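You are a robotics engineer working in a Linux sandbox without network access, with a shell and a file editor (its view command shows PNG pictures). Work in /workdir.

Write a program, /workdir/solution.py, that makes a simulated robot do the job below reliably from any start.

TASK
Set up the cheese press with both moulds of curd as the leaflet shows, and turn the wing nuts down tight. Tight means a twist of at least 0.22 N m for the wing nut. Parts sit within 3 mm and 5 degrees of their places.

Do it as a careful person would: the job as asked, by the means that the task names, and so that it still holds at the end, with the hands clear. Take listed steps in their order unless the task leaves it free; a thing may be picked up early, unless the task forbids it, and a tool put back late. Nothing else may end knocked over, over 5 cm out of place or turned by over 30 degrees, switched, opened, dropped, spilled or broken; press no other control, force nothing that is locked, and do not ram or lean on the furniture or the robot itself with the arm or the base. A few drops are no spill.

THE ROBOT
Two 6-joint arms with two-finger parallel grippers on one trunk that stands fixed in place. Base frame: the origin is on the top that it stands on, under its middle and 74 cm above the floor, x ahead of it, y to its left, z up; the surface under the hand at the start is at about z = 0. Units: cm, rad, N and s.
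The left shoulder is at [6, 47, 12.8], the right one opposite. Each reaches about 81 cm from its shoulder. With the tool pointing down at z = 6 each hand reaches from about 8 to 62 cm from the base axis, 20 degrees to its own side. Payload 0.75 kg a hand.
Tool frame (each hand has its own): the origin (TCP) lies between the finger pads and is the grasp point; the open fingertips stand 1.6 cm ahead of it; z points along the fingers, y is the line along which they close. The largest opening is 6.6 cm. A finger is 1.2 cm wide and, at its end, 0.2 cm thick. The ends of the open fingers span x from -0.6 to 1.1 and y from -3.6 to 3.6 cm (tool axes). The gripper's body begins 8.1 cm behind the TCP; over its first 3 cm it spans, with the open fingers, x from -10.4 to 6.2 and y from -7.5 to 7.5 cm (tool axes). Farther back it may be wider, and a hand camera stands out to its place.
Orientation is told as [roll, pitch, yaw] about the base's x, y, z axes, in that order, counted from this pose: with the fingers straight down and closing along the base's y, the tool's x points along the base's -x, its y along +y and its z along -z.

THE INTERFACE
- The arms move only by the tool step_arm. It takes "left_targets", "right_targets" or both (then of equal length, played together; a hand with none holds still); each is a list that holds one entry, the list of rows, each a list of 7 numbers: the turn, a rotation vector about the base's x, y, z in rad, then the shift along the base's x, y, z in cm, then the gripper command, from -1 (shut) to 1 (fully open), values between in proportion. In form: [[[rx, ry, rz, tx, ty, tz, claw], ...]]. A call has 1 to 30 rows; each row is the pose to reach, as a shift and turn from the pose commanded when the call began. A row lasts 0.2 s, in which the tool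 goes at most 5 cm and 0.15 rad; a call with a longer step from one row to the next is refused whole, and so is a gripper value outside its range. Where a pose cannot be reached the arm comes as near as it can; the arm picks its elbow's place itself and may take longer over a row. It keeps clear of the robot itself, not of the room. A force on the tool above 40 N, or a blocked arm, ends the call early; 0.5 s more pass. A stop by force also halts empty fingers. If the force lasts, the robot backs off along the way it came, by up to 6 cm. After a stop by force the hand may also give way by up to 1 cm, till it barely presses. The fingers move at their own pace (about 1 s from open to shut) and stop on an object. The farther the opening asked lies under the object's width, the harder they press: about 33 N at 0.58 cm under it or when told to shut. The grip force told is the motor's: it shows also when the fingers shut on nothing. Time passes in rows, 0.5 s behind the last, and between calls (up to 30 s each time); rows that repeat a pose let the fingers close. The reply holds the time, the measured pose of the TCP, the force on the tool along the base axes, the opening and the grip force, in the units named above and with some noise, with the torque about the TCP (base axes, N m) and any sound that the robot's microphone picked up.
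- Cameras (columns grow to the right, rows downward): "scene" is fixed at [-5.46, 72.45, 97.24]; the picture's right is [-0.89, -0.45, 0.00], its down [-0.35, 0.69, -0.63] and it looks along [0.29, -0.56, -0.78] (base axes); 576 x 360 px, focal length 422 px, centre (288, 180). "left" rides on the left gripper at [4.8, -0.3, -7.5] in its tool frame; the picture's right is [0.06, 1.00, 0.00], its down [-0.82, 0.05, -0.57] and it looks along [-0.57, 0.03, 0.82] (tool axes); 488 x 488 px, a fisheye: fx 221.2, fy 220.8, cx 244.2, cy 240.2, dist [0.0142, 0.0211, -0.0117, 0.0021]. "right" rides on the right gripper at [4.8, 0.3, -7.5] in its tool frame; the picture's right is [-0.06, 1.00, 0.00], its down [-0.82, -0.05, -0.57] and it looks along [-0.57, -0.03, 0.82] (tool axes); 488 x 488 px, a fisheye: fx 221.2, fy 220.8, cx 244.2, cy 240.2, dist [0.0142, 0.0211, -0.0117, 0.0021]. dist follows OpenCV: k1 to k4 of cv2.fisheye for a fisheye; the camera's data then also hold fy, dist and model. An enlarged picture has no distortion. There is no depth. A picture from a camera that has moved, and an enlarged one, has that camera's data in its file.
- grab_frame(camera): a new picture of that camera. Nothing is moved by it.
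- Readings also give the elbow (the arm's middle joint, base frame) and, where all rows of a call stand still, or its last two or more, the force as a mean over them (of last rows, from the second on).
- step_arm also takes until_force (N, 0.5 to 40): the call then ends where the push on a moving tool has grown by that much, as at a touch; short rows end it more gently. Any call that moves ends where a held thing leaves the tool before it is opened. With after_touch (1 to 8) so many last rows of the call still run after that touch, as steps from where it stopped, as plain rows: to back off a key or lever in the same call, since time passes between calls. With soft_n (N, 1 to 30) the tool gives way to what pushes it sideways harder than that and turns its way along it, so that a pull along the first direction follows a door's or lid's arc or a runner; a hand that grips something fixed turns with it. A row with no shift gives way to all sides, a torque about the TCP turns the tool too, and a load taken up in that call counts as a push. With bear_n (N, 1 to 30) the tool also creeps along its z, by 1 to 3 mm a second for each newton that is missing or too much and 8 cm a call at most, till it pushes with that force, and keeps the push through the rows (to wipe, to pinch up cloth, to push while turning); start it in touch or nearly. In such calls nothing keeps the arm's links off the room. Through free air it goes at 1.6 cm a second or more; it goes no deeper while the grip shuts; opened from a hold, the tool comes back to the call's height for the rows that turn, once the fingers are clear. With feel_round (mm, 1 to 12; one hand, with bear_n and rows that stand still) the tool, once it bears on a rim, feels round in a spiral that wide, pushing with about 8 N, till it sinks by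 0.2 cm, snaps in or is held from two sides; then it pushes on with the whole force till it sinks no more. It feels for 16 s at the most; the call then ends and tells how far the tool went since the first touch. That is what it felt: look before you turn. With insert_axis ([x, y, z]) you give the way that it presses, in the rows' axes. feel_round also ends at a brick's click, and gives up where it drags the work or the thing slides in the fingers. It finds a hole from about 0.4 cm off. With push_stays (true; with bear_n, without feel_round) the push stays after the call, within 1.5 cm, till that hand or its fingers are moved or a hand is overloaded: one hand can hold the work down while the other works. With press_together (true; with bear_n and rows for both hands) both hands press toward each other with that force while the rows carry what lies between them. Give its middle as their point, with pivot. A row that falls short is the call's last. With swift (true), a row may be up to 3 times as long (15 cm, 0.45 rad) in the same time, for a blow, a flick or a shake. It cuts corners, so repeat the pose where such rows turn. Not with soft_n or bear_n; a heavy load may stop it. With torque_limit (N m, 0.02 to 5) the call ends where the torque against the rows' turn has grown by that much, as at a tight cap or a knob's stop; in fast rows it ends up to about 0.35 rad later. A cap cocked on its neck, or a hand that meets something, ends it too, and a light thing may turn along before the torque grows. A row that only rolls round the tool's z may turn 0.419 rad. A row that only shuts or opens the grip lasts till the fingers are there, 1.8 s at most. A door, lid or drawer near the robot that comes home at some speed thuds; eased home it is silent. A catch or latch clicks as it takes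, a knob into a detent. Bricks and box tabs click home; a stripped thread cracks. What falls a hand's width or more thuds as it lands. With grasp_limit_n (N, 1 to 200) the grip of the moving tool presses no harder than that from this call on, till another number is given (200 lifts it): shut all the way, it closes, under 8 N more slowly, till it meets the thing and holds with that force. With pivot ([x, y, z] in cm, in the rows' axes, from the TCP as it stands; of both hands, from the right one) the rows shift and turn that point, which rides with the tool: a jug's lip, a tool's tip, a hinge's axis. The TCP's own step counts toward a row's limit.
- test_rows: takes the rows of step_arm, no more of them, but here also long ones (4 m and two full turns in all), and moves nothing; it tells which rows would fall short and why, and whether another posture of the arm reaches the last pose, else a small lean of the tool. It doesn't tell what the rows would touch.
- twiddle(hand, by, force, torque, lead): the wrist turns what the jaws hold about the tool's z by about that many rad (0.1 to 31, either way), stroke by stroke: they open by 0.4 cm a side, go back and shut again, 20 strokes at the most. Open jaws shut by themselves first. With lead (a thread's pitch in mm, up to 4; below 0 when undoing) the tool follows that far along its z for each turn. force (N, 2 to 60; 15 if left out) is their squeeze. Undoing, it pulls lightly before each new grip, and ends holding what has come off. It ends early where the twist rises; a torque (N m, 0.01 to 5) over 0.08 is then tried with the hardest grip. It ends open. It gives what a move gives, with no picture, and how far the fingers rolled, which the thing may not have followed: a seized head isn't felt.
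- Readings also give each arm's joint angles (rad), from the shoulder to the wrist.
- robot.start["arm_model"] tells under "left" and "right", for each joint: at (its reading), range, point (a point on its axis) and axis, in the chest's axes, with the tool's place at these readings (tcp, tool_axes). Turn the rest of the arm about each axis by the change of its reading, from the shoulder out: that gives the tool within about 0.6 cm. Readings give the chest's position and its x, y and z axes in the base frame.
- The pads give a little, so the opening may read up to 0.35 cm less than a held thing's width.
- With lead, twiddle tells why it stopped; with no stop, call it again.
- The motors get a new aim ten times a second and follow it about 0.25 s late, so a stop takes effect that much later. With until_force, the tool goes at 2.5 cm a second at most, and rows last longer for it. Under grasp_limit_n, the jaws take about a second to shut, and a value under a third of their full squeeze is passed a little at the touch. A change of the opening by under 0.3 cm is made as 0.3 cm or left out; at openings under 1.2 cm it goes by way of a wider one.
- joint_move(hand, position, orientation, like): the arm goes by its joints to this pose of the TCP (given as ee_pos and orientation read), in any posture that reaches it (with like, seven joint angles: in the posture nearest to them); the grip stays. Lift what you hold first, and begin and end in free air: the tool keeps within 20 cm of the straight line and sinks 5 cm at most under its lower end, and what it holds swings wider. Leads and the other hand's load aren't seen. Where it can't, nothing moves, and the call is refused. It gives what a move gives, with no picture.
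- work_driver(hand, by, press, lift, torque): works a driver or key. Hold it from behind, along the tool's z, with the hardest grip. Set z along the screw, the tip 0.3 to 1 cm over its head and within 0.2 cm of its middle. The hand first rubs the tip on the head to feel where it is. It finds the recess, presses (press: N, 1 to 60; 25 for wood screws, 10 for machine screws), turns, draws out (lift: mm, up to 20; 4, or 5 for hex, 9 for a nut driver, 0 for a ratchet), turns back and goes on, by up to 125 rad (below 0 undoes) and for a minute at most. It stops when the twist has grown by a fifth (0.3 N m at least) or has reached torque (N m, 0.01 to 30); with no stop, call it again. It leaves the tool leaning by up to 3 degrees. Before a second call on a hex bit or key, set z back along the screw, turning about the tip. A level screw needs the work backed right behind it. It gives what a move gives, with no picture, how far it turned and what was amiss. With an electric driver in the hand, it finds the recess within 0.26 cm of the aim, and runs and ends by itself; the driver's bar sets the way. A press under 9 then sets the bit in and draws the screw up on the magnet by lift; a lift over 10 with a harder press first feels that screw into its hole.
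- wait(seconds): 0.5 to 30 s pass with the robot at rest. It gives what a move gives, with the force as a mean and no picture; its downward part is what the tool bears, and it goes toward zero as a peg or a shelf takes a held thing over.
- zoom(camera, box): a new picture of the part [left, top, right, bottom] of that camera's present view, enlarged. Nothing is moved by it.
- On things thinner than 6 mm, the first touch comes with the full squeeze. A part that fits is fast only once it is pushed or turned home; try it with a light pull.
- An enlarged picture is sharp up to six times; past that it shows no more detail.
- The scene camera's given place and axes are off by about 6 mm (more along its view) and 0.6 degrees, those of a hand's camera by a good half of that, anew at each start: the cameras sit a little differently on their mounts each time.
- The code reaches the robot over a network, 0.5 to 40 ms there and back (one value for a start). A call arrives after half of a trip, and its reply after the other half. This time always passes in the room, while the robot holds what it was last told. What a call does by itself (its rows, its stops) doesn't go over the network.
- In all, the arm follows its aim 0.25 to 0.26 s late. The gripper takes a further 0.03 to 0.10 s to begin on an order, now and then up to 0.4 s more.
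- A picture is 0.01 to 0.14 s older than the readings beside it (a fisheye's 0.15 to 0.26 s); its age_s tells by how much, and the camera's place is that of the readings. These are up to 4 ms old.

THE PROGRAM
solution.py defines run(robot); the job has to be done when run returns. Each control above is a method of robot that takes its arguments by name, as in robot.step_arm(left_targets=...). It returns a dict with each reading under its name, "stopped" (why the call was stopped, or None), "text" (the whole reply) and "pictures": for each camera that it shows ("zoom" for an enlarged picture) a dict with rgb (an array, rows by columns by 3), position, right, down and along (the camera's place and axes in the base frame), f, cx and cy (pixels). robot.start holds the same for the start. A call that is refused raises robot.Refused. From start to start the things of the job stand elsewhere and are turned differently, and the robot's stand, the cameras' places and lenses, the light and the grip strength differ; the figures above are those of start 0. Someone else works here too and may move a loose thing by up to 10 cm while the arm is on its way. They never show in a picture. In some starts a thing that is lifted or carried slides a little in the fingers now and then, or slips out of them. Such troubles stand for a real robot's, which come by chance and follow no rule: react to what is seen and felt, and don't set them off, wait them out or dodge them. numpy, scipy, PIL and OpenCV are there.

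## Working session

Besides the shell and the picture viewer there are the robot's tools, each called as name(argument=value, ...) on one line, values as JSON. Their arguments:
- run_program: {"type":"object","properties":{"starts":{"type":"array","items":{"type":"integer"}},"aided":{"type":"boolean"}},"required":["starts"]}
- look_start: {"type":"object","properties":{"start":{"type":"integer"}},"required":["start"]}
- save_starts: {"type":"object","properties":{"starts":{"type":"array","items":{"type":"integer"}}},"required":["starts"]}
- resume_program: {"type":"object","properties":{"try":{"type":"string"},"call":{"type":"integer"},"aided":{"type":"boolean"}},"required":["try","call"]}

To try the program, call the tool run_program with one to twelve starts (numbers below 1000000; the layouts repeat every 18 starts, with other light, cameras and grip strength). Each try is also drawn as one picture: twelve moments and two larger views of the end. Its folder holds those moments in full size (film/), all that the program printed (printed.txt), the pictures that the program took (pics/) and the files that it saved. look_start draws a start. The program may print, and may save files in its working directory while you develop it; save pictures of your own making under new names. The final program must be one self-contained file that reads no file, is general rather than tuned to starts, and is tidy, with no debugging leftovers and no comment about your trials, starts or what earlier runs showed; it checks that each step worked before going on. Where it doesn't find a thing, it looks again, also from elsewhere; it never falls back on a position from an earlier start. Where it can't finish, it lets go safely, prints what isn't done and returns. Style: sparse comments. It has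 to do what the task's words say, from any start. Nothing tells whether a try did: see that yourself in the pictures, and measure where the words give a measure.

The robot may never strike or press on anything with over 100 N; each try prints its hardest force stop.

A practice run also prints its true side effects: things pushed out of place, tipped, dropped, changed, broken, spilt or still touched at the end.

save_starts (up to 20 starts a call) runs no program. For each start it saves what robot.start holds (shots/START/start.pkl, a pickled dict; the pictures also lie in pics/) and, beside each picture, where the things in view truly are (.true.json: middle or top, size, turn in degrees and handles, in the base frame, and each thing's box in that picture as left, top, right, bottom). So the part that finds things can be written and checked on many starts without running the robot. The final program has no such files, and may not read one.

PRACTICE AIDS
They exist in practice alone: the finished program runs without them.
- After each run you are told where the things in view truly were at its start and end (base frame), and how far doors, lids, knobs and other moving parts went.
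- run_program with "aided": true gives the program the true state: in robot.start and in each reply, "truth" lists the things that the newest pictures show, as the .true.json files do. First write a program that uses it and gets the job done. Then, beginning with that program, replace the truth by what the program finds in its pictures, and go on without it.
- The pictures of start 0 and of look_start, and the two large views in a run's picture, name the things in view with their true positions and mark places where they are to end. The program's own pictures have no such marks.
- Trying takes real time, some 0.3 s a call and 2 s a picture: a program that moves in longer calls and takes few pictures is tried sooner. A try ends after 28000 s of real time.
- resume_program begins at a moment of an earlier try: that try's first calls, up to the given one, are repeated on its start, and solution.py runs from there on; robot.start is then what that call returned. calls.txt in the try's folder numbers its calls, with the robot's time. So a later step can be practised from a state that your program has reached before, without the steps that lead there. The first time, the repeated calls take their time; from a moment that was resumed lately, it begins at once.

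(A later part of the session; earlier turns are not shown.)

```bash
cd /workdir && cat src/g_bench.py
```

```text
# ---------------------------------------------------------------- the bench

class Part:
    def __init__(self, shape):
        self.shape, self.pose = shape, None
        self.found = self.seated = False


class Bench:
    """Knows what stands where, and moves the hands about among it."""
    VIEWS = ((15, 24), (32, 24), (28, 44), (42, 16), (10, 6), (36, 0), (10, 32), (44, 38), (22, 56), (22, 34))
    GLOVE = Shape("hand", [circle(1, 0, 4)], HAND + fingers(6.6))

    def __init__(self, robot):
        self.rig = Rig(robot)
        self.arms, self.active, self.card, self.grey = self.rig.arms, [], None, {}
        self.parts = [Part(s) for s in (PAN, BAR, FOLLOWER, FOLLOWER, MOULD, MOULD, SPRING, SPRING, COLLAR, COLLAR, NUT, NUT)]
        self.stand = Shape("stand", [circle(1, 0, 4)], [drum(6, 0, 12, (-1, 0)), drum(4, 12, 45, (-3, 0))] + [
            drum(r, 0, z, arm.chain.shoulder[:2]) for arm in self.arms for r, z in ((10, 1.5), (6.5, 18))])

    def things(self, *without):
        known = [(np.eye(4), self.stand), (self.rig.press if self.rig.guess.any() else None, PRESS), (self.card, CARD)]
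        known += [(part.pose, part.shape) for part in self.parts if part not in without]
        return [(pose, shape) for pose, shape in known if pose is not None and shape not in without]

    def known(self, *without):
        return self.things(*without, *(part for part in self.parts if not part.found))

    def others(self, *without):
        """What may hide a thing from the camera."""
        held = [(arm.pose @ arm.hold, arm.load.shape) for arm in self.arms if arm.load not in (None, *without)]
        return [(pose, shape.solids) for pose, shape in self.known(*without) + held]

    def travel(self, arm, goal, *without):
        for other in self.arms:
            if other is not arm and other in self.active:
                self.park(other)
        if arm not in self.active or np.abs(arm.aimed - arm.q).max() > 0.07:
            arm.wake()
        self.active = [arm]
        self.go(arm, goal, *without)

    def go(self, arm, goal, *without):
        q = arm.solve(goal, margin=0.03)
        if q is None:
            raise Trouble("a pose is out of reach")
        space = Space(self.things(*without) + [(other.pose, self.GLOVE) for other in self.arms if other is not arm])
        for _ in range(2):
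            if not all(arm.follow(leg, 2.4 if arm.load else 3.6) for leg in route(arm, q, space)):
                raise Trouble(f"the {arm.side} hand was stopped on its way")
            if norm(gap(goal, arm.pose) * (10, 10, 10, 1, 1, 1)) < 2:
                return
            arm.wake()
        raise Trouble(f"the {arm.side} hand did not get there")

    def park(self, arm):
        self.go(arm, hand_pose(arm.chain.shoulder * (1, 1, 0) + (16, 3 * arm.sign, 28), 0))
        self.active = [other for other in self.active if other is not arm]

    def view(self, arm, point, height, yaw=0.0, lean=0.0):
        """A picture from above a point, or from as near to that as the arm gets; or None."""
        place = np.r_[point[:2], height] + (4 - height * np.tan(lean)) * np.array([np.cos(yaw), np.sin(yaw), 0])
        outward = (place - arm.chain.shoulder) * (1, 1, 0)
        space = Space(self.things())
        for pull in range(0, 30, 2):
            T = hand_pose(place + pull * outward / norm(outward) * np.sign(25 - norm(outward)), yaw, lean)
            if arm.solve(T, margin=0.12) is not None and space.room(T, 6.6).min() > 2.5:
                with contextlib.suppress(Trouble):
                    self.travel(arm, T)
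                    if arm.claw < 1:
                        arm.grip(6.6)
                    return arm.look()
                break
        return None

    def calibrate(self, arm):
        """Learn the arm's errors, and the press's place, from several sides."""
        rig, sign = self.rig, arm.sign
        self.view(arm, (20, sign * 4), 28)
        picture = arm.look(apply(arm.pose, UP / 2), 10)
        picture.blockers = []
        pose, cov, share, _ = fit(picture, finger_outline(arm.width), picture.tool,
                                  camera_spread(picture, picture.tool, 0.6, 0.5), (24, 18) + WIDE)
        say("fingers", share, gap(pose, picture.tool)[3:])  #D
        if share > 0.5:
            rig.note(picture, None, pose, cov)
        for x, y, yaw in ((20, 4, 0), (28, 4, 0), (24, 12, 1.4), (12, 4, 0), (36, 8, 0.5), (22, -8, 1.2), (24, 22, 0)):
            picture = self.view(arm, (x, sign * y), 28, -sign * yaw)
            sighting = picture and find_press(picture)
            if sighting:
                break
        else:
            raise Trouble("the press was not found")
        pose, cov = sighting
        if not rig.guess.any():
            rig.assume(pose)
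        rig.note(picture, PRESS, pose @ flat(0, 0, 0, np.pi * (pose[:3, 0] @ rig.press[:3, 0] < 0)), cov)
        sightings = 0
        for y, z, yaw, lean in ((10, 24, 1.2, 0), (4, 22, 2.4, 0), (2, 22, 0.1, 0), (4, 21, 0.7, -0.3), (16, 21, 1.5, 0),
                                (-6, 22, 1.3, 0.45), (6, 25, 1.9, 0), (0, 25, 0.5, 0.2), (8, 24, 0, 0)):
            picture = self.view(arm, rig.press[:2, 3] + (0, sign * y), z, -sign * yaw, lean)
            if picture is None:
                continue
            spread = camera_spread(picture, rig.press, 1.5, 1)
            pose, cov, share, n = fit(picture, PRESS, rig.press, spread, WIDE)
            if share < 0.78:
                pose = home_in(picture, PRESS, rig.press, spread + spread_of(2.5, 0.5))
                pose, cov, share, n = fit(picture, PRESS, pose, spread, WIDE)
            say("sight", share, n, gap(pose, rig.press)[3:])  #D
            if share > 0.72 and n > 100:
                rig.note(picture, PRESS, pose, cov)
                sightings += 1
            if sightings == 6:
                return
        if sightings < 3:
            raise Trouble(f"the {arm.side} hand's camera could not be matched to the press")

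    def find_leaflet(self):
        for arm, y in itertools.product(self.arms, (26, 44, 8)):
            with contextlib.suppress(Trouble):
                self.travel(arm, hand_pose((20, arm.sign * y, 28), 0, 0.85))
                self.card = find_card(arm.look())
            if self.card is not None:
                return

    def plausible(self, picture, part, pose, shown):
        shape, others, grey = part.shape, self.others(part), self.grey[picture.arm]
        return (in_view(picture, shape, pose, others) > shown and coloured_like(picture, shape, pose, grey, others)
                and (shape is not NUT or pose[2, 3] > 2.3 or on_bare_table(picture, shape, pose, grey, others)))

    def confirm(self, picture, part, guess, reach, shown=0.3):
        """Find a standing part near a guess; small parts have to show in an enlarged picture too."""
        shape, others = part.shape, self.others(part)
        needed = {NUT: 0.58, PAN: 0.62, BAR: 0.78}.get(shape, 0.7)
        pose, worth = spot(picture, shape, guess, reach, others)
        taken = Space(self.known(part)).points
        if worth < needed - 0.18 or norm(taken - pose[:3, 3], axis=1).min() < 1.2 or not self.plausible(picture, part, pose, shown):
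            return False
        rough = worth  #D
        if shape.radius < 4:
            picture = picture.arm.look(apply(pose, shape.middle), 2 * shape.radius + 3)
            pose, worth = spot(picture, shape, pose, 0.4, others)
        say("confirm", shape.name, apply(pose, shape.middle), np.degrees(yaw_of(pose)), rough, worth, truly(self, part, pose))  #D
        if shown < 0.5: snap("confirm", picture, (shape, pose, others))  #D
        if worth > needed:
            part.pose, part.found = flat(*pose[:2, 3], np.clip(pose[2, 3], -0.15, 0.15), yaw_of(pose)), True
        return worth > needed

    def patch(self, picture, part, middle):
        return Patch(picture, part.shape, middle, self.grey[picture.arm], self.known(part))

    def examine(self, arm, part, guess, anew):
        """Make out in a close picture how a fallen part lies."""
        shape, others, middle = part.shape, self.others(part), apply(guess, part.shape.middle)
        picture = arm.look(middle, 2 * shape.radius + 4) if shape.radius < 4 else arm.look()
        patch, guesses, reach = self.patch(picture, part, middle), [guess], 0.6 + 0.1 * shape.radius
        if anew:
            place = np.r_[middle[:2], max(0, lowest(guess, shape.solids))]
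            guesses += [pose for pose, _ in likely_poses(picture, patch, place, reach, others)[:4]]
        P = Space(self.known(part)).points
        near = norm(P[:, :2] - middle[:2], axis=1).min() < shape.radius
        ways = (False,) if lowest(guess, shape.solids) > 1 else (True, False) if near else (True,)
        found = [(*size_up(picture, patch, pose, reach, others, level), 0.08 * (not level)) for pose in guesses for level in ways]
        pose, worth, doubt = max(found, key=lambda entry: entry[1] - entry[2])
        say("sized", shape.name, apply(pose, shape.middle), np.degrees(yaw_of(pose)), np.degrees(tilt_of(pose)), worth, doubt, patch.overlap(pose), truly(self, part, pose))  #D
        snap("sized", picture, (shape, pose, others))  #D
        sunk = min(solid.outside(apply(inv(pose), P)).min() for solid in shape.solids) < -0.7
        if worth - doubt > 0.6 and not sunk and self.plausible(picture, part, pose, 0.3):
            part.pose, part.found = pose, True

    def recheck(self, picture, part):
        """See from close by that a part is still there, else look round for it."""
        self.grey.setdefault(picture.arm, Chart(picture, 0, self.others()).grey)
        part.found = False
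        if standing(part.pose):
            self.confirm(picture, part, part.pose, 1.2)
        else:
            self.examine(picture.arm, part, part.pose, False)
        self.review(picture)

    def review(self, picture):
        """Look in a fresh picture for the parts that are missing."""
        for shape in dict.fromkeys(part.shape for part in self.parts if self.missing(part)):
            chart = Chart(picture, shape.height / 2, self.others())
            self.grey[picture.arm] = chart.grey
            for guess in seeds(chart, shape):
                wanted = [part for part in self.parts if part.shape is shape and self.missing(part)]
                taken = any(part.found and part.pose is not None and part.shape is shape
                            and norm(part.pose[:2, 3] - guess[:2, 3]) < shape.radius + 1 for part in self.parts)
                if wanted and not taken and picture.scale(guess[:3, 3]) > 4.4:
                    part = min(wanted, key=lambda p: 99 if p.pose is None else norm(p.pose[:2, 3] - guess[:2, 3]))
                    self.confirm(picture, part, guess, min(5, 1 + 0.8 * shape.radius), 0.7)

    def rummage(self, picture, part, point):
        """Look for a part that may have fallen over or onto something: round a point, and wherever its colour shows."""
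        shape, others, tries = part.shape, self.others(part), []
        P = Space(self.known(part, self.stand, CARD)).points
        leads = [guess[:3, 3] for guess in seeds(Chart(picture, min(shape.radius, shape.height / 2), others), shape)]
        for cell in grid(range(-9, 10, 3), range(-9, 10, 3)) + point[:2]:
            heights = np.r_[0, P[norm(P[:, :2] - cell, axis=1) < 1.2, 2]]
            leads += [np.r_[cell, z] for z in {heights[heights < top].max().round(1) for top in (8.5, 11.5)}]
        for lead in leads:
            patch = self.patch(picture, part, lead + shape.middle)
            if patch.signs[24:72, 24:72].mean() > 0.04:
                tries += [(pose, score - 0.1 * (lead[2] > 1)) for pose, score in likely_poses(picture, patch, lead, 1.5, others)[:3]
                          if self.plausible(picture, part, pose, 0.4)]
        done = []
        for pose, score in sorted(tries, key=lambda entry: -entry[1]):
            middle = apply(pose, shape.middle)
            if not part.found and len(done) < 4 and score > 0.9 and all(norm(middle - other) > 1.5 for other in done):
                say("lead", middle, np.degrees(tilt_of(pose)), score)  #D
                done.append(middle)
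                self.examine(picture.arm, part, pose, True)

    def missing(self, part):
        return not part.found and all(arm.load is not part for arm in self.arms)

    def seek(self, parts):
        """Look from place after place till these parts are found, first where one of them was last."""
        views = [(arm, np.array([x, arm.sign * y]), yaw) for yaw in (0, 1.3) for some in (self.VIEWS[:3], self.VIEWS[3:])
                 for arm in self.arms for x, y in some]
        for last in [part.pose for part in parts if not part.found and part.pose is not None][:1]:
            arms = sorted(self.arms, key=lambda arm: norm(last[:3, 3] - arm.chain.shoulder) - 8 * (arm in self.active))
            views.sort(key=lambda view: norm(view[1] - last[:2, 3]) + 5 * (view[0] is not arms[0]) + 10 * view[2])
            views[:0] = [(arms[0], last[:2, 3] + (x, 0), yaw) for x, yaw in ((0, 0.2), (-6, 1.0), (6, 2.2))]
        for arm, point, yaw in views:
            if all(part.found for part in parts):
                return
            picture = self.view(arm, point, 22 if yaw else 27, -arm.sign * yaw)
            if picture is not None:
                self.review(picture)
                for part in parts:
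                    if not part.found and (yaw or part.pose is not None):
                        self.rummage(picture, part, point)
        lost = [part.shape.name for part in parts if not part.found]
        if lost:
            raise Trouble("not found: " + ", ".join(lost))
```

```bash
cd /workdir && cat src/h_job.py
```

```text
# ---------------------------------------------------------------- the job

TIGHT, ROLL_FRICTION, REGRIP_COST = 0.22, 0.07, 3.0
PROBES = [np.zeros(3)] * 3 + [0.17 * turn(UP * k * np.pi / 3)[:, 0] for k in (0, 2, 4, 1, 3, 5)]
# For a seated part: the least share of its outline that has to show, and the most that it may seem off in cm and degrees.
SEATED = {PAN: (0.45, 0.45, 5), MOULD: (0.42, 0.5, 6), FOLLOWER: (0.6, 0.7, 10), BAR: (0.55, 0.5, 4),
          SPRING: (0.45, 0.9, 10), COLLAR: (0.65, 0.6, 8)}


def nearest_turn(pose, period, like):
    """The pose turned about its axis, as far as its symmetry lets it, to be like another."""
    angle = yaw_of(inv(pose) @ like)
    return pose @ flat(0, 0, 0, angle - (wrap(angle, period) if period else 0))


class Job(Bench):
    def __init__(self, robot):
        super().__init__(robot)
        self.shunned = []

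    def place_of(self, seat):
        return (np.eye(4) if seat.base is None else self.rig.press if seat.base is PRESS else seat.base.pose) @ seat.place

    def choose(self, part, seat):
        """A way to take the part, and where to bring it: to its seat, or to a place where it is taken anew."""
        shape, target, shunned = part.shape, self.place_of(seat), self.shunned
        space = Space(self.things(part))
        plans = takings(self.arms, space, shape, part.pose, shunned)
        fallen = tilt_of(part.pose) > 0.5
        best, stop = cheapest([] if fallen else plans, space, shape, seat, target, shunned), seat
        places = list(space.free_places(shape)) if plans and best.cost > plans[0].cost + REGRIP_COST + 1 else []
        for first, second in itertools.product(self.arms, self.arms):
            own = [p for p in plans if p.arm is first]
            if not own or not within_reach(second, target):
                continue
            for rank, place in enumerate(handy(places, {first, second}, part.pose[:3, 3], target[:3, 3])[:40]):
                limit = best.cost - REGRIP_COST
                if limit < own[0].cost + 0.3 * rank:
                    break
                onward = cheapest(takings([second], space, shape, place, shunned, (0, 15, -15)),
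                                  space, shape, seat, target, shunned, limit - own[0].cost)
                if onward.arm is not None:
                    there = cheapest(own, space, shape, Seat(None, place), place, shunned, limit - onward.cost)
                    if there.arm is not None:
                        best, stop = there._replace(cost=there.cost + onward.cost + REGRIP_COST), Seat(None, place)
        return self.turn_round(part, plans, space, places) if fallen and best.cost > 22 + 10 * (shape is BAR) else (best, stop)

    def turn_round(self, part, plans, space, places):
        """A way to lay a fallen part down anew with its top toward the arm, from where it can be set upright."""
        options = [(Plan(np.inf), None)]
        for arm in {p.arm for p in plans}:
            for place in handy(places, [arm], part.pose[:3, 3])[:12]:
                x, y, _ = arm.chain.shoulder - place[:3, 3]
                lying = shifted(laid(part.shape, part.shape.rests[1], np.arctan2(x, -y)), place[:3, 3])
                if any(tilt_of(p.take) < rad(142) for p in takings([arm], space, part.shape, lying, self.shunned)):
                    seat = Seat(None, lying)
                    options.append((cheapest([p for p in plans if p.arm is arm], space, part.shape, seat, lying, self.shunned), seat))
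        return min(options, key=lambda option: option[0].cost)

    def approach(self, part, seat):
        """Bring an open hand over the part and see it from close by."""
        shape = part.shape
        chosen, stop = self.choose(part, seat)
        if chosen.arm is None:
            part.found = False
            raise Trouble(f"no hand can bring the {shape.name} to its place")
        arm, width, known = chosen.arm, chosen.grip.width + chosen.grip.spare, chosen.take @ chosen.hold
        say("plan", shape.name, arm.side, chosen.cost, chosen.grip.width, "lean", 180 - np.degrees(tilt_of(chosen.hold)), 180 - np.degrees(tilt_of(chosen.take)), f"relay {stop.place[:2, 3]}" * (stop is not seat), chosen.take[:3, 3])  #D
        try:
            self.travel(arm, shifted(chosen.take, UP * (depth_round(shape, known, chosen.take, width) + LOOK - 1)))
        except Trouble:
            self.shunned.append((arm, chosen.take))
            raise
        if abs(arm.width - width) > 0.25:
            arm.grip(width)
        self.recheck(arm.look(), part)
        seen = min((nearest_turn(pose, shape.period, known) for pose in readings(shape, part.pose)),
                   key=lambda pose: norm(gap(pose, known)[:3]))
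        if not part.found or norm(gap(seen, known) * (4, 4, 4, 1, 1, 1)) > 1.8:
            raise Trouble(f"the {shape.name} is not where it was")
        take = off_table(seen @ inv(chosen.hold), width, skimmed(shape, seen))
        return chosen._replace(take=take, hold=inv(take) @ seen), stop

    def lift_clear(self, arm):
        space, load = Space(self.things()), arm.load and (arm.load.shape, arm.hold)
        for _ in range(6):
            arm.rise(2.2)
            if arm.stopped or space.room(arm.pose, arm.width, load).min() > 0.9:
                return

    def take(self, part, chosen):
        arm, grip = chosen.arm, chosen.grip
        depth = depth_round(part.shape, part.pose, chosen.take, arm.width)
        arm.move(shifted(chosen.take, UP * (depth + 1.5)), speed=1.5)
        for z in np.linspace(depth + 0.6, 1.2, int(depth / 1.2) + 1):
            arm.move(shifted(chosen.take, UP * z), speed=0.6)
        arm.poise(chosen.take, 0.45)
        arm.settle(chosen.take, 0.08, tries=3)
        for _ in range(3):
            if arm.height_over(chosen.take) > 0.08:
                arm.sink(arm.height_over(chosen.take))
        miss = gap(arm.pose, chosen.take)[3:]
        say("take", miss)  #D
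        if norm(miss[:2]) > 0.45 or miss[2] > 0.4:
            self.shunned.append((arm, chosen.take))
            arm.relax()
            arm.rise(depth + 2)
            raise Trouble(f"the fingers did not get round the {part.shape.name}")
        hold = inv(arm.pose) @ chosen.take @ chosen.hold
        hold[1, 3] = chosen.hold[1, 3]
        arm.grip(0, grip.force)
        arm.load, arm.grasp, arm.hold, part.pose = part, grip, hold, None
        self.lift_clear(arm)
        self.feel_load(arm)

    def feel_load(self, arm):
        """See how the part lies in the fingers now."""
        shape = arm.load.shape
        if not arm.holds():
            raise Trouble(f"the {shape.name} slipped out of the fingers")
        guess = arm.pose @ arm.hold
        picture = arm.look_at(shape, guess)
        axes = np.kron(np.eye(2), picture.tool[:3, :3])
        spin = 0.01 if not shape.period else 8 if shape is NUT and arm.grasp is not BY_WINGS else 2
        slant = 12 if shape is NUT and tilt_of(arm.hold) < 2.6 else 1
        pivot = jacobian(lambda d: gap(nudged(picture.tool, axes @ d) @ arm.hold, guess), 6)[1]
        spread = pivot @ spread_of((slant, max(3, slant / 2), max(spin, slant)), (0.25, 0.08, 0.25)) @ pivot.T
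        pose, _, share, n = fit(picture, shape, guess, spread, WIDE)
        worth = merit(picture, shape, pose, share, ())
        if worth < 0.7:
            start = home_in(picture, shape, guess, 6 * spread, np.array((6, 4, 3, 2)) * picture.focal[0] / 221)
            other, _, share, n = fit(picture, shape, start, 3 * spread, WIDE)
            pose, worth = max((pose, worth), (other, merit(picture, shape, other, share, ())), key=lambda f: f[1])
        say("hold", shape.name, arm.width, worth, n, np.degrees(gap(inv(picture.tool) @ pose, arm.hold)[:3]), gap(inv(picture.tool) @ pose, arm.hold)[3:])  #D
        snap("hold", picture, (shape, pose))  #D
        if worth < 0.45 or abs(arm.width - arm.grasp.width) > 0.5:
            raise Trouble(f"the {shape.name} does not lie well in the fingers")
        arm.hold = inv(picture.tool) @ pose

    def sight_seat(self, arm, seat, closely=None):
        """The seat's pose as this hand's camera sees it from here."""
        if seat.base is None:
            return seat.place
        shape, pose = (PRESS, self.rig.press) if seat.base is PRESS else (seat.base.shape, seat.base.pose)
        others, picture = self.others(seat.base), arm.look()
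        spread = camera_spread(picture, pose, 0.5, 0.25) + (0 if shape is PRESS else spread_of(0.5, 0.1))
        pose, cov, share, n = fit(picture, shape, pose, spread, WIDE[3:], others)
        say("seat", shape.name, share, n, (pose @ seat.place - self.place_of(seat))[:3, 3])  #D
        snap("seat", picture, (shape, pose, others))  #D
        if share < 0.45:
            raise Trouble(f"the {shape.name} was not seen clearly")
        if closely:
            picture = arm.look(apply(pose @ seat.place, UP * seat.entry), closely)
            closer, _, share, n = fit(picture, shape, pose, 2 * cov + spread_of(0.1, 0.04), WIDE[3:], others)
            say(" close", share, n, (closer @ seat.place - pose @ seat.place)[:3, 3])  #D
            snap("close", picture, (shape, closer, others))  #D
            pose = closer if share > 0.5 else pose
        return pose @ seat.place

    def vantage(self, arm, hover):
        """A pose near hover from which a large load hides little of the press."""
        lens, space, shape = self.rig.lenses[arm.side], Space(self.things()), arm.load.shape

        def seen(T):
            q, over_rods = arm.solve(T), arm.solve(shifted(T, UP * max(0, ROD_TIP + 4 - T[2, 3])), margin=0.02)
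            if q is None or over_rods is None or space.room(T, arm.width, (shape, arm.hold)).min() < 1.5:
                return -1
            lens.pose = arm.camera(q)
            return len(lens.outline(PRESS, self.rig.press, [(T @ arm.hold, shape.solids), *self.others(PRESS)]))

        aside = [shifted(hover, self.rig.press[:3, 1] * y + UP * z) for z in (0, 3) for y in (5, -5)]
        return max([hover] + aside, key=seen)

    def line_up(self, arm, goal, seat):
        """Hold the part just over the mouth of its seat."""
        shape, entry = arm.load.shape, shifted(goal, UP * seat.entry)
        arm.move(shifted(entry, UP * 1.8), speed=1.5)
        arm.poise(entry, 0.75)
        if seat.base is not None:
            arm.settle(entry, 0.045, arm.hold[:3, 3], 0.05 / shape.radius if shape.radius > 4 else 0.03)
        arm.strain = np.zeros(6)

    def lower(self, arm, goal, seat):
        """Bring the part down till it rests; True if that is in its seat. Below the neck it is left to be guided."""
        self.line_up(arm, goal, seat)
        arm.sink(arm.height_over(goal) - max(0, seat.entry - 0.25))
        say("entry", seat.entry, np.degrees(gap(arm.pose, goal)[:3]), apply(arm.pose, arm.hold[:3, 3]) - apply(goal, arm.hold[:3, 3]), arm.force)  #D
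        behind, near = 0.0, min(0.6, seat.entry / 2) or 0.6
        while (height := arm.height_over(goal)) > (-0.3 if seat.entry < 1 else 0.1) and not arm.stopped:
            at_mouth = height > seat.entry - 0.5
            if behind > (0.22 if height < near or at_mouth and arm.force[2] > 8 else 0.8):
                break
            drop = 0.3 if at_mouth else np.clip(height / 2, 0.25, 0.55)
            steered = 0 < seat.neck < height
            arm.move(shifted(goal, UP * (height - drop)) if steered else shifted(arm.pose, -UP * drop), speed=0.3)
            behind = max(0.0, behind + drop + arm.height_over(goal) - height)
            say("  down", behind, apply(arm.pose, arm.hold[:3, 3]) - apply(goal, arm.hold[:3, 3]), arm.force, arm.stopped or "")  #D
        return arm.height_over(goal) < near or seat.base is None

    def start_thread(self, arm, goal, seat):
        """Set the nut on the rod and turn it; True if a pull then shows that the thread holds it."""
        foot = arm.hold[:3, 3]  #D
        self.line_up(arm, goal, seat)
        for _ in range(7):
            arm.sink(0.35)
            say("  sink", apply(arm.pose, foot) - apply(goal, foot), arm.force, arm.strain * 1e3, nuts(self))  #D
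            if arm.strain[1] > 0.011 or arm.height_over(goal) < 0:
                break
        arm.roll(2.8 - arm.wound, torque_limit=0.15)
        say("first", arm.q[5], apply(arm.pose, foot) - apply(goal, foot), arm.force, arm.torque, arm.stopped or "", nuts(self))  #D
        arm.relax()
        height = arm.height_over(goal)
        arm.sink(-0.5)
        arm.sink(-0.4)
        say("pull", arm.height_over(goal) - height, arm.force, arm.width, nuts(self))  #D
        return arm.holds() and arm.height_over(goal) < height + 0.3

    def give(self, arm, seat):
        """Carry the part to its seat and put it in, still holding it."""
        shape = arm.load.shape
        for probe in PROBES:
            planned = arm.hold
            T = giving(arm, Space(self.things()), shape, arm.grasp, planned, seat, self.place_of(seat), self.shunned)[1]
            if T is None:
                break
            hover = shifted(T, UP * (seat.entry + LOOK))
            large = shape.radius > 4
            self.travel(arm, self.vantage(arm, hover) if large and seat.base is PRESS else hover)
            self.feel_load(arm)
            if norm(gap(arm.hold, planned) * (8, 8, 8, 1, 1, 1)) > 0.6:
                continue
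            hold = as_set(shape, arm.hold, seat)
            place = self.sight_seat(arm, seat, None if large else 2 * shape.radius + 3)
            goal = shifted(nearest_turn(place, None if screwed(shape, seat) else shape.period, T @ hold) @ inv(hold), probe)
            if large:
                arm.move(shifted(goal, UP * (seat.entry + LOOK)), speed=2)
            done = (self.start_thread if screwed(shape, seat) else self.lower)(arm, goal, seat)
            arm.relax()
            if done and arm.holds():
                return
            say("blocked", arm.height_over(goal))  #D
            arm.rise(seat.entry + 2.5 - arm.height_over(goal))
            self.feel_load(arm)
        raise Trouble(f"the {shape.name} did not go into its place")

    def let_go(self, arm, seat):
        part, width = arm.load, arm.grasp.width + RELEASE
        part.pose, arm.load = arm.pose @ arm.hold, None
        arm.grip(width)
        if abs(arm.pose[2, 1]) > 0.3:
            arm.move(arm.pose @ frame(-3.5 * UP), speed=1)
        arm.rise(max(seat.entry + 1, depth_round(part.shape, part.pose, arm.pose, width) + 2))
        if seat.base is None:
            part.found = tilt_of(part.pose) < 0.15
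            part.pose = flat(*part.pose[:2, 3], 0, yaw_of(part.pose))

    def tighten(self, arm):
        """Creep on with the hardest grip till that is about to slip; gives the greatest twist that was reached."""
        arm.grip(0, 200)
        width, twists = arm.width, [0.0]
        for _ in range(18):
            arm.roll(0.03)
            twists.append(arm.torque[2])
            steady = np.convolve(twists, (0.5, 0.5), "valid")
            say("  creep", "%.3f %.3f" % (arm.q[5], (arm.aimed - arm.q)[5]), arm.width, arm.torque[2], nuts(self))  #D
            if steady[-1] > 0.36 or steady[-1] < steady.max() - 0.04 > 0.2 or arm.width < width - 0.07:
                break
        arm.aim([ROLL_JOINT * (arm.q - arm.aimed)] * 2)
        return steady.max() - ROLL_FRICTION

    def find_wings(self, arm, place):
        """Set the open hand anew round the wings of the nut on a rod."""
        arm.grip(6.6)
        picture, hold = arm.look_at(NUT, place), hold_of(NUT, BY_WINGS, 0)
        pose, worth = max((spot(picture, NUT, shifted(place, UP * z), 0.6) for z in (0.1, 0.5, 0.9)), key=lambda found: found[1])
        say("wings", worth, pose[:3, 3], np.degrees(wrap(yaw_of(arm.pose @ hold) - yaw_of(pose), np.pi)))  #D
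        if worth < 0.5:
            raise Trouble("the wing nut is not on its rod")
        arm.move(flat(*pose[:3, 3], yaw_of(arm.pose @ hold)) @ inv(hold), speed=0.6)
        arm.roll(wrap(arm.wound + yaw_of(arm.pose @ hold) - yaw_of(pose), np.pi) - arm.wound)

    def run_down(self, arm, place):
        """Turn the nut on, half a turn at a time, till it is tight."""
        turned = 0.0
        for _ in range(26):
            arm.grip(6.6)
            if arm.wound > 0.4:
                arm.roll(-np.pi)
            start = arm.wound
            arm.grip(0, 20)
            if abs(arm.width - BY_WINGS.width) > 0.15:
                self.find_wings(arm, place)
                continue
            free = arm.roll(2 - start, 0.14 if turned < 6.5 * np.pi else 0.055, torque_limit=0.12)
            turned += arm.wound - start
            say("stroke", turned / np.pi, arm.pose[:3, 3], arm.width, arm.torque[2], arm.force, nuts(self))  #D
            if not free and arm.width > BY_WINGS.width - 0.15 and self.tighten(arm) > TIGHT:
                return
        raise Trouble("the wing nut did not get tight")

    def sits_right(self, part, seat):
        """Compare the part with its seat in fresh pictures; a shallow seat is looked at from two sides."""
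        shape, place = part.shape, self.place_of(seat)
        if shape is NUT or norm(part.pose[:2, 3] - place[:2, 3]) > 2.5:
            return part.seated
        arm, shallow, misses = (self.active or self.arms)[0], seat.entry < 1, []
        least, length, angle = SEATED[shape]
        for yaw in [None] * (part.found and not shallow) + [-2.2 * arm.sign, 0, -1.1 * arm.sign]:
            if yaw is not None and not self.view(arm, place[:3, 3] - 11 * turn(UP * yaw)[:, 0], place[2, 3] + 13, yaw):
                continue
            with contextlib.suppress(Trouble):
                seen = nearest_turn(self.sight_seat(arm, seat) if shallow else place, shape.period, part.pose)
                picture, others = arm.look_at(shape, seen), self.others(part)
                spread = spread_of((3, 3, 2 if shape.period else 0.01), 0.3)
                pose, _, share, n = fit(picture, shape, seen, spread, WIDE[3:], others)
                say("placed", shape.name, share, n, np.degrees(gap(pose, seen)[:3]), gap(pose, seen)[3:], truly(self, part, seen))  #D
                snap("placed", picture, (shape, pose, others))  #D
                misses += [gap(pose, seen)] * bool(share > least and n > 20)
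            miss = np.mean(misses if shallow else misses[-1:], 0) if len(misses) > shallow else np.full(6, np.inf)
            if norm(miss[3:]) < length and norm(miss[:3]) < rad(angle):
                part.pose = shifted(nearest_turn(place, shape.period, part.pose), miss[3:] * (0.7, 0.7, 0))
                part.found = part.seated = True
                return True
        part.found = False
        return False

    def put_aside(self, arm):
        part, space = arm.load, Space(self.things())
        places = handy(space.free_places(part.shape), [arm], *[arm.pose[:3, 3]] * 4)[:30]
        for hold, place in itertools.product((arm.hold, hold_of(part.shape, arm.grasp, 0)), places):
            seat = Seat(None, place)
            T = giving(arm, space, part.shape, arm.grasp, hold, seat, place, self.shunned)[1]
            if T is not None:
                self.travel(arm, shifted(T, UP * LOOK))
                self.lower(arm, T, seat)
                arm.relax()
                self.let_go(arm, seat)
                part.found = False
                return

    def recover(self):
        """Put down what a hand holds, or note where it was lost."""
        for arm in [arm for arm in self.arms if arm.load]:
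            for _ in range(3):
                with contextlib.suppress(Trouble):
                    if arm.load and arm.holds():
                        self.lift_clear(arm)
                        self.put_aside(arm)
            if arm.load and arm.holds():
                raise Trouble(f"there is no place to put the {arm.load.shape.name} down")
            if arm.load:
                arm.load.pose, arm.load.found, arm.load = flat(*apply(arm.pose, arm.hold[:3, 3])[:2]), False, None

    def bring(self, part, seat):
        chosen, stop = self.approach(part, seat)
        self.take(part, chosen)
        self.give(chosen.arm, stop)
        try:
            if screwed(part.shape, stop):
                part.found = False
                self.run_down(chosen.arm, self.place_of(stop))
                part.found = part.seated = True
        finally:
            self.let_go(chosen.arm, stop)

    def install(self, part, seat):
        for _ in range(14):
            if self.sits_right(part, seat):
                keep(self)  #D
                return
            self.seek([part])
            try:
                self.bring(part, seat)
            except Trouble as trouble:
                say("trouble", trouble)  #D
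                self.recover()
                keep(self)  #D
        raise Trouble(f"the {part.shape.name} could not be put in its place")

    def install_all(self, shape, seats):
        """Share the parts of one kind out among their seats so that they are easiest to bring there."""
        parts = [part for part in self.parts if part.shape is shape]
        self.seek(parts)
        costs = np.array([[min(99, self.choose(part, seat)[0].cost) for seat in seats] for part in parts])
        if np.trace(costs) > np.trace(costs[::-1]):
            parts, costs = parts[::-1], costs[::-1]
        for i in np.argsort(np.diag(costs)):
            self.install(parts[i], seats[i])
        return parts

    def work(self):
        for arm in self.arms:
            arm.wake()
            self.park(arm)
        for arm in self.arms[::-1]:
            self.calibrate(arm)
        self.find_leaflet()
        self.seek(self.parts)
        keep(self)  #D
        pan, = self.install_all(PAN, [Seat(PRESS, flat(0, 0, 1.8), BASE_TOP - 1.8)])
        moulds = self.install_all(MOULD, [Seat(pan, flat(*at, 0.4), 0.4) for at in RINGS])
        self.install_all(FOLLOWER, [Seat(mould, flat(0, 0, 3), 2.2) for mould in moulds])
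        for shape, places, z in ((BAR, [AXIS], 9.2), (SPRING, RODS, 11.2), (COLLAR, RODS, 14.3), (NUT, RODS, 15.3)):
            self.install_all(shape, [Seat(PRESS, flat(*at, z), ROD_TIP - z, SHOULDER - z) for at in places])

    def wind_up(self):
        """Let go, take the hands clear and tell what is left to do."""
        with contextlib.suppress(Trouble):
            self.recover()
        for arm in list(self.active):
            with contextlib.suppress(Trouble):
                if arm.load:
                    arm.move(shifted(arm.pose, -UP * lowest(arm.pose @ arm.hold, arm.load.shape.solids)), speed=0.4, until_force=8)
                    self.let_go(arm, Seat(None, None))
            with contextlib.suppress(Trouble):
                self.park(arm)
        undone = collections.Counter(part.shape.name for part in self.parts if not part.seated)
        print("Not in place: " + ", ".join(f"{n} x {name}" for name, n in undone.items()) if undone
              else "The press is set up and both wing nuts are tight.")
```

```bash
cd /workdir && cat dev/debug.py dev/main.py dev/main_drop.py dev/off.py dev/t24.py dev/blob.py dev/after.sh dev/ed.py
```

```text
# ================================================================ development aids (not in the final program)
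import pickle as _pickle, time as _time
np.set_printoptions(precision=2, suppress=True, linewidth=220)
_LOG, _NOTES = [], []


class _Recorder:
    def __init__(self, robot):
        self._robot, self.start, self.Refused, self.n = robot, robot.start, robot.Refused, 0
        _LOG.append((0, "start", {}, _strip(robot.start)))

    def __getattr__(self, name):
        def call(**k):
            r = getattr(self._robot, name)(**k)
            self.n += 1
            _LOG.append((self.n, name, k, _strip(r)))
            return r
        return call


def _strip(r):
    r = dict(r)
    r["pictures"] = {c: {k: v for k, v in p.items() if k != "rgb"} for c, p in r.get("pictures", {}).items()}
    return r


def say(*a):
    _NOTES.append(f"[{len(_LOG) - 1}] " + " ".join(f"{v:.2f}" if isinstance(v, float) else str(v) for v in a))


def draw(p, items, scale=1):
    im = cv2.resize(np.clip(p.rgb, 0, 255).astype(np.uint8)[:, :, ::-1].copy(), None, fx=scale, fy=scale, interpolation=cv2.INTER_CUBIC)
    for (shape, pose, *o), col in zip(items, itertools.cycle([(0, 255, 0), (255, 0, 255), (0, 255, 255), (255, 255, 0)])):
        E = p.outline(shape, pose, *o)
        if len(E):
            for u in p.project(apply(pose, E[:, :3])):
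                cv2.circle(im, tuple((u * scale * 4 - 2).astype(int)), 4, col, -1, shift=2)
    return im


def _finish():
    _pickle.dump(_LOG, open("log.pkl", "wb"))
    open("notes.txt", "w").write("\n".join(_NOTES) + "\n")


_SNAPS = [0]


def snap(tag, p, *items):
    _SNAPS[0] += 1
    cv2.imwrite(f"s{len(_LOG) - 1:04d}_{tag}.jpg", draw(p, items))


_STATES = {}


def keep(job):
    rig, s = job.rig, _LOG[0][3]
    _STATES[len(_LOG) - 1] = _pickle.loads(_pickle.dumps(dict(
        start={k: v for k, v in s.items() if k not in ("truth", "taken", "text")}, state=rig.state, guess=rig.guess, cov=rig.cov, card=job.card,
        reply={k: v for k, v in rig.reply.items() if k.startswith(("left_", "right_"))},
        grey={a.side: g for a, g in job.grey.items()}, active=[a.side for a in job.active],
        aimed=[a.aimed for a in job.arms], arms=[(a.slack, a.claw, a.hold, None if a.load is None else job.parts.index(a.load)) for a in job.arms],
        parts=[(p.pose, p.found, p.seated) for p in job.parts])))
    _pickle.dump(_STATES, open("states.pkl", "wb"))


def restore(robot, blob):
    import base64
    d = _pickle.loads(base64.b64decode(blob))
    rec = _Recorder(robot)
    start = dict(d["start"])
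    start["pictures"] = {c: dict(p, rgb=np.zeros((488, 488, 3), np.uint8)) for c, p in start["pictures"].items()}
    rec.start = start
    _LOG[0] = (0, "start", {}, _strip(start))
    job = Job(rec)
    rig = job.rig
    rig.state, rig.guess, rig.cov, job.card, rig.reply = d["state"], d["guess"], d["cov"], d["card"], d["reply"]
    for a, (slack, claw, hold, load) in zip(job.arms, d["arms"]):
        a.errors, a.slack, a.claw, a.hold = rig.state[rig.share(a)[:-3]], slack, claw, hold
        a.load = None if load is None else job.parts[load]
        a.read()
        a.aimed = d['aimed'][job.arms.index(a)] if 'aimed' in d else a.q
        if a.side in d["grey"]: job.grey[a] = d["grey"][a.side]
    job.active = [a for a in job.arms if a.side in d["active"]]
    for p, v in zip(job.parts, d["parts"]):
        p.pose, p.found, p.seated = v
    return job


def nuts(job):
    return " ".join(f"{t['centre']} {t['yaw']:.0f} {t['tilt']:.0f}" for t in job.rig.reply.get("truth", []) if t["name"] == "wing nut" and t["centre"][2] > 5)


def truly(job, part, pose=None):
    pose = part.pose if pose is None else pose
    c = apply(pose, part.shape.middle)
    T = [t for e in _LOG[-3:] for t in e[3].get("truth", []) if part.shape.name in t["name"] and (part.shape is COLLAR) == ("collar" in t["name"])]
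    if not T:
        return ""
    t = min(T[::-1], key=lambda t: norm(t["centre"] - c))
    return f"true {t['centre']} y{t['yaw']:.0f} t{t['tilt']:.0f}"


def run(robot):
    job = Job(_Recorder(robot))
    try:
        job.work()
    except Trouble as t:
        print("TROUBLE", t)
        say("TROUBLE", t)
    finally:
        try:
            job.wind_up()
        finally:
            _finish()


class DropJob(Job):
    """Practice only: opens the fingers somewhere on the way, to try the recovery."""
    def go(self, arm, goal, *without):
        part = arm.load
        if part is not None and id(part) not in self.tried:
            self.tried.add(id(part))
            if self.random.random() < self.CHANCE[part.shape]:
                q = arm.solve(goal, margin=0.03)
                space = Space(self.things(*without) + [(o.pose, self.GLOVE) for o in self.arms if o is not arm])
                legs = route(arm, q, space)
                stop = self.random.integers(1, sum(map(len, legs)) + 1)
                for leg in legs:
                    if stop > 0:
                        arm.follow(leg[:stop], 2.4)
                    stop -= len(leg)
                say("DROP", part.shape.name, (arm.pose @ arm.hold)[:3, 3], apply(inv(self.rig.press) @ arm.pose, arm.hold[:3, 3]))
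                arm.grip(min(6.6, arm.width + 1.0))
                arm.grip(0)
                raise Trouble("dropped")
        super().go(arm, goal, *without)


def run(robot):
    job = DropJob(_Recorder(robot))
    job.tried, job.random = set(), np.random.default_rng(int(robot.start["pictures"]["left"]["rgb"].sum()))
    job.CHANCE = {PAN: 0.4, MOULD: 0.3, FOLLOWER: 0.4, BAR: 0.5, SPRING: 0.6, COLLAR: 0.6, NUT: 0.7}
    try:
        job.work()
    except Trouble as t:
        print("TROUBLE", t)
        say("TROUBLE", t)
    finally:
        try:
            job.wind_up()
        finally:
            _finish()
import sys,pickle,glob,os; sys.path[:0]=['/workdir','/workdir/dev']
exec(''.join(open(f).read() for f in sorted(glob.glob('/workdir/src/*.py')))+open('/workdir/dev/debug.py').read())
from mont import mont
from scipy.optimize import least_squares
def loadlog(run):
    L=pickle.load(open(f'/workdir/runs/{run}/log.pkl','rb'))
    files=sorted((f for f in glob.glob(f'/workdir/runs/{run}/pics/*.png') if not os.path.basename(f).startswith('000_')),key=lambda f:int(os.path.basename(f).split('_')[0]))
    shots=[e for e in L[1:] if e[3]['pictures']]
    for e,f in zip(shots[::-1],files[::-1]): FILES[run,e[0]]=f
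    return L
FILES={}
def withrgb(run,entry):
    n,name,k,r=entry;r=dict(r);r['pictures']={c:dict(p,rgb=cv2.imread(FILES[run,n] if n else f'/workdir/runs/{run}/pics/000_{c}.png')[:,:,::-1].copy()) for c,p in r['pictures'].items()};return r
def rigof(run,state):
    L=loadlog(run)
    class R: start=withrgb(run,L[0])
    rig=Rig(R);rig.state=state
    for a in rig.arms: a.errors=state[rig.share(a)[:-3]]
    return rig,L
def picof(run,rig,L,n):
    e=L[n];side=e[2]['camera'];arm=rig.arms[side=='right'];p=Picture(list(withrgb(run,e)['pictures'].values())[0])
    last=[x for x in L[:n] if 'left_ee_pos' in x[3]][-1][3]
    p.arm=arm;p.width=last[side+'_grip_width'];p.q=arm.chain.solve(p.told@inv(arm.eye),np.array(last[side+'_joint angles'])[Chain.JOINTS]);p.n=n
    return arm.locate(p)
def survey(run):
    state,views=pickle.load(open(f'/workdir/runs/{run}/views.pkl','rb'))
    rig,L=rigof(run,state)
    return rig,[(tag,picof(run,rig,L,n)) for tag,n in views]
import json
def truth(start):
    f=glob.glob(f'/workdir/shots/{start%18}/**/*scene*.true.json',recursive=True)[0]
    return json.load(open(f))
class End(Exception): pass
class Replay:
    Refused=type('Refused',(Exception,),{})
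    def __init__(self,run,stop=10**9):
        self.run,self.L,self.n,self.stop=run,loadlog(run),0,stop; self.start=withrgb(run,self.L[0]); _LOG[:]=[self.L[0]]
    def __getattr__(self,name):
        def call(**k):
            self.n+=1
            if self.n>=len(self.L) or self.n>self.stop or self.L[self.n][1]!=name: raise End(f'{self.n} {name}')
            _LOG.append(self.L[self.n])
            return withrgb(self.run,self.L[self.n])
        return call
def replay(run,stop=10**9):
    os.makedirs('/workdir/tmp/r',exist_ok=True); os.chdir('/workdir/tmp/r')
    job=Job(Replay(run,stop))
    try: job.work()
    except (End,Trouble) as e: print('ended',repr(e)); job.tb=e.__traceback__
    os.chdir('/workdir')
    return job
def pic(job,n):
    r=job.rig.robot; return picof(r.run,job.rig,r.L,n)
def sub(f,a,b,n=1):
    s=open(f).read(); assert a in s,(f,a); open(f,'w').write(s.replace(a,b) if n==0 else s.replace(a,b,n))
def jobat(run,n):
    import base64
    S=pickle.load(open(f'/workdir/runs/{run}/states.pkl','rb'))
    class R: start={'pictures':{}}; Refused=Exception
    _LOG[:]=[]
    job=restore(R,base64.b64encode(pickle.dumps(S[n]))); job.L=loadlog(run); job.run=run
    job.pic=lambda k: picof(run,job.rig,job.L,k)
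    return job
exec(open('/workdir/dev/off.py').read())
import time
def lying(shape,tilt,x,y,yaw):
    pose=frame(v=(rad(tilt),0,0))@frame(-shape.middle); return flat(x,y,-lowest(pose,shape.solids),yaw)@pose
Z={NUT:15.3,SPRING:11.2,BAR:9.2,COLLAR:14.3}
rng=np.random.default_rng(int(sys.argv[1]))
for run,n,shape,tilts in (('023_start146',805,NUT,(90,120)),('023_start144',371,SPRING,(90,)),('023_start147',368,FOLLOWER,(112,)),('023_start148',201,MOULD,(90,))):
    job=jobat(run,n); part=[p for p in job.parts if p.shape is shape and not p.found][0]
    for a in job.arms: a.load=None
    seat={FOLLOWER:Seat(PRESS,flat(3.9,0,5.2),2.2),MOULD:Seat(PRESS,flat(-3.9,0,2.2),.4)}.get(shape) or Seat(PRESS,flat(*(AXIS if shape is BAR else RODS[1]),Z[shape]),ROD_TIP-Z[shape],SHOULDER-Z[shape])
    places=[p for p,m in Space(job.things(part)).free_places(shape if shape is not BAR else MOULD) if m>(1.5 if shape is not BAR else 8)]
    for tilt in tilts:
        for k in range(5):
            P=places[rng.integers(len(places))]; yaw=rng.uniform(0,6.28)
            part.pose=lying(shape,tilt,*P[:2,3],yaw); t=time.time()
            c,stop=job.choose(part,seat)
            if c.arm is None: print(shape.name,tilt,P[:2,3],round(np.degrees(yaw)),'NONE',len(takings(job.arms,Space(job.things(part)),shape,part.pose,[])),round(time.time()-t,1)); continue
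            aim=as_set(shape,c.hold,stop)
            print(shape.name,tilt,P[:2,3],round(np.degrees(yaw)),c.arm.side,round(c.cost,1),'w',c.grip.width,'take tilt',round(180-np.degrees(tilt_of(c.take))),'lean',round(180-np.degrees(tilt_of(c.hold))),'left',round(np.degrees(tilt_of(inv(aim)@c.hold))),'LAY' if tilt_of(stop.place)>.5 else 'relay' if stop is not seat else '',round(time.time()-t,1))
import sys,pickle,base64
S=pickle.load(open(f'/workdir/runs/{sys.argv[1]}/states.pkl','rb'))
if len(sys.argv)<3: print(list(S))
else: open('/workdir/dev/state.py','w').write('\n_BLOB = '+repr(base64.b64encode(pickle.dumps(S[int(sys.argv[2])])))+'\n')
#!/bin/bash
# after.sh RUN FROM TO
awk -v a=$2 -v b=$3 '{n=substr($1,2)+0; if(n>=a&&n<=b) print}' /workdir/runs/$1/notes.txt | grep -v -E "^\[[0-9]+\] +(settle|down|sight|fingers|sink|creep|stroke|confirm\?|close)" | cut -c1-175
def sub(f,a,b,n=1):
    f='/workdir/src/'+f
    s=open(f).read(); assert a in s,(f,a); open(f,'w').write(s.replace(a,b) if n==0 else s.replace(a,b,n))
def between(f,a,b,new):
    f='/workdir/src/'+f
    s=open(f).read(); i=s.index(a); j=s.index(b,i+1) if b else len(s); open(f,'w').write(s[:i]+new+s[j:])
```

```bash
cd /workdir && time python dev/t24.py 1 2>&1 | tail -30; time python dev/t24.py 2 2>&1 | grep NONE
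```

```text
wing nut 90 [ 24. -30.] 342 right 11.4 w 4.32 take tilt 25 lean 65 left 29 relay 3.0
wing nut 90 [24. 27.] 52 left 9.8 w 4.32 take tilt 25 lean 65 left 29 relay 2.4
wing nut 90 [ 42. -15.] 112 right 11.6 w 4.32 take tilt 25 lean 65 left 29 relay 3.1
wing nut 90 [45.  0.] 152 left 11.8 w 4.32 take tilt 25 lean 65 left 29 relay 1.9
wing nut 90 [15.  9.] 147 left 10.0 w 4.32 take tilt 25 lean 65 left 29 relay 4.8
wing nut 120 [ 42. -12.] 198 NONE 1 4.0
wing nut 120 [ 9. 24.] 271 left 16.3 w 4.32 take tilt 48 lean 72 left 29 relay 4.2
wing nut 120 [  9. -15.] 194 right 2.1 w 4.32 take tilt 15 lean 105 left 0 LAY 8.1
wing nut 120 [ 42. -18.] 284 right 3.0 w 4.32 take tilt 0 lean 120 left 0 LAY 3.9
wing nut 120 [ 18. -21.] 109 right 1.9 w 4.32 take tilt 15 lean 105 left 0 LAY 3.8
spring 90 [ 12. -15.] 48 right 13.6 w 2.15 take tilt 35 lean 55 left 17 relay 35.9
spring 90 [24. 27.] 145 left 12.1 w 2.15 take tilt 35 lean 55 left 17 relay 20.2
spring 90 [42.  9.] 94 left 15.2 w 2.15 take tilt 35 lean 55 left 17 relay 24.6
spring 90 [12. 33.] 270 left 13.7 w 2.15 take tilt 42 lean 48 left 17 relay 7.0
spring 90 [ 9. 12.] 175 left 12.6 w 2.15 take tilt 25 lean 65 left 17 relay 24.5
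follower 112 [12. 27.] 353 left 16.2 w 2.8 take tilt 42 lean 70 left 37 relay 25.7
follower 112 [36. 24.] 261 left 17.1 w 2.8 take tilt 25 lean 87 left 37 relay 24.4
follower 112 [45. -9.] 195 left 16.4 w 2.8 take tilt 35 lean 77 left 37 relay 39.8
follower 112 [42.  3.] 58 right 20.7 w 2.8 take tilt 38 lean 77 left 37 relay 40.1
follower 112 [12. 24.] 349 left 16.4 w 2.8 take tilt 35 lean 77 left 37 relay 26.9
mould 90 [18. 24.] 42 left 12.4 w 5.8 take tilt 35 lean 55 left 25 relay 15.8
mould 90 [24. 18.] 224 left 12.6 w 5.8 take tilt 25 lean 65 left 26 relay 18.6
mould 90 [21. 18.] 221 left 12.6 w 5.8 take tilt 25 lean 65 left 26 relay 17.1
mould 90 [ 42. -24.] 330 right 13.3 w 5.8 take tilt 25 lean 65 left 26 relay 20.3
mould 90 [18. 27.] 190 left 12.9 w 5.8 take tilt 25 lean 65 left 26 relay 15.9
Still running in the background as job /tmp/bash_jobs.1000/82c71b94ebfd (pid 7419).
real	6m37.417s
user	6m37.910s
sys	0m0.052s
```

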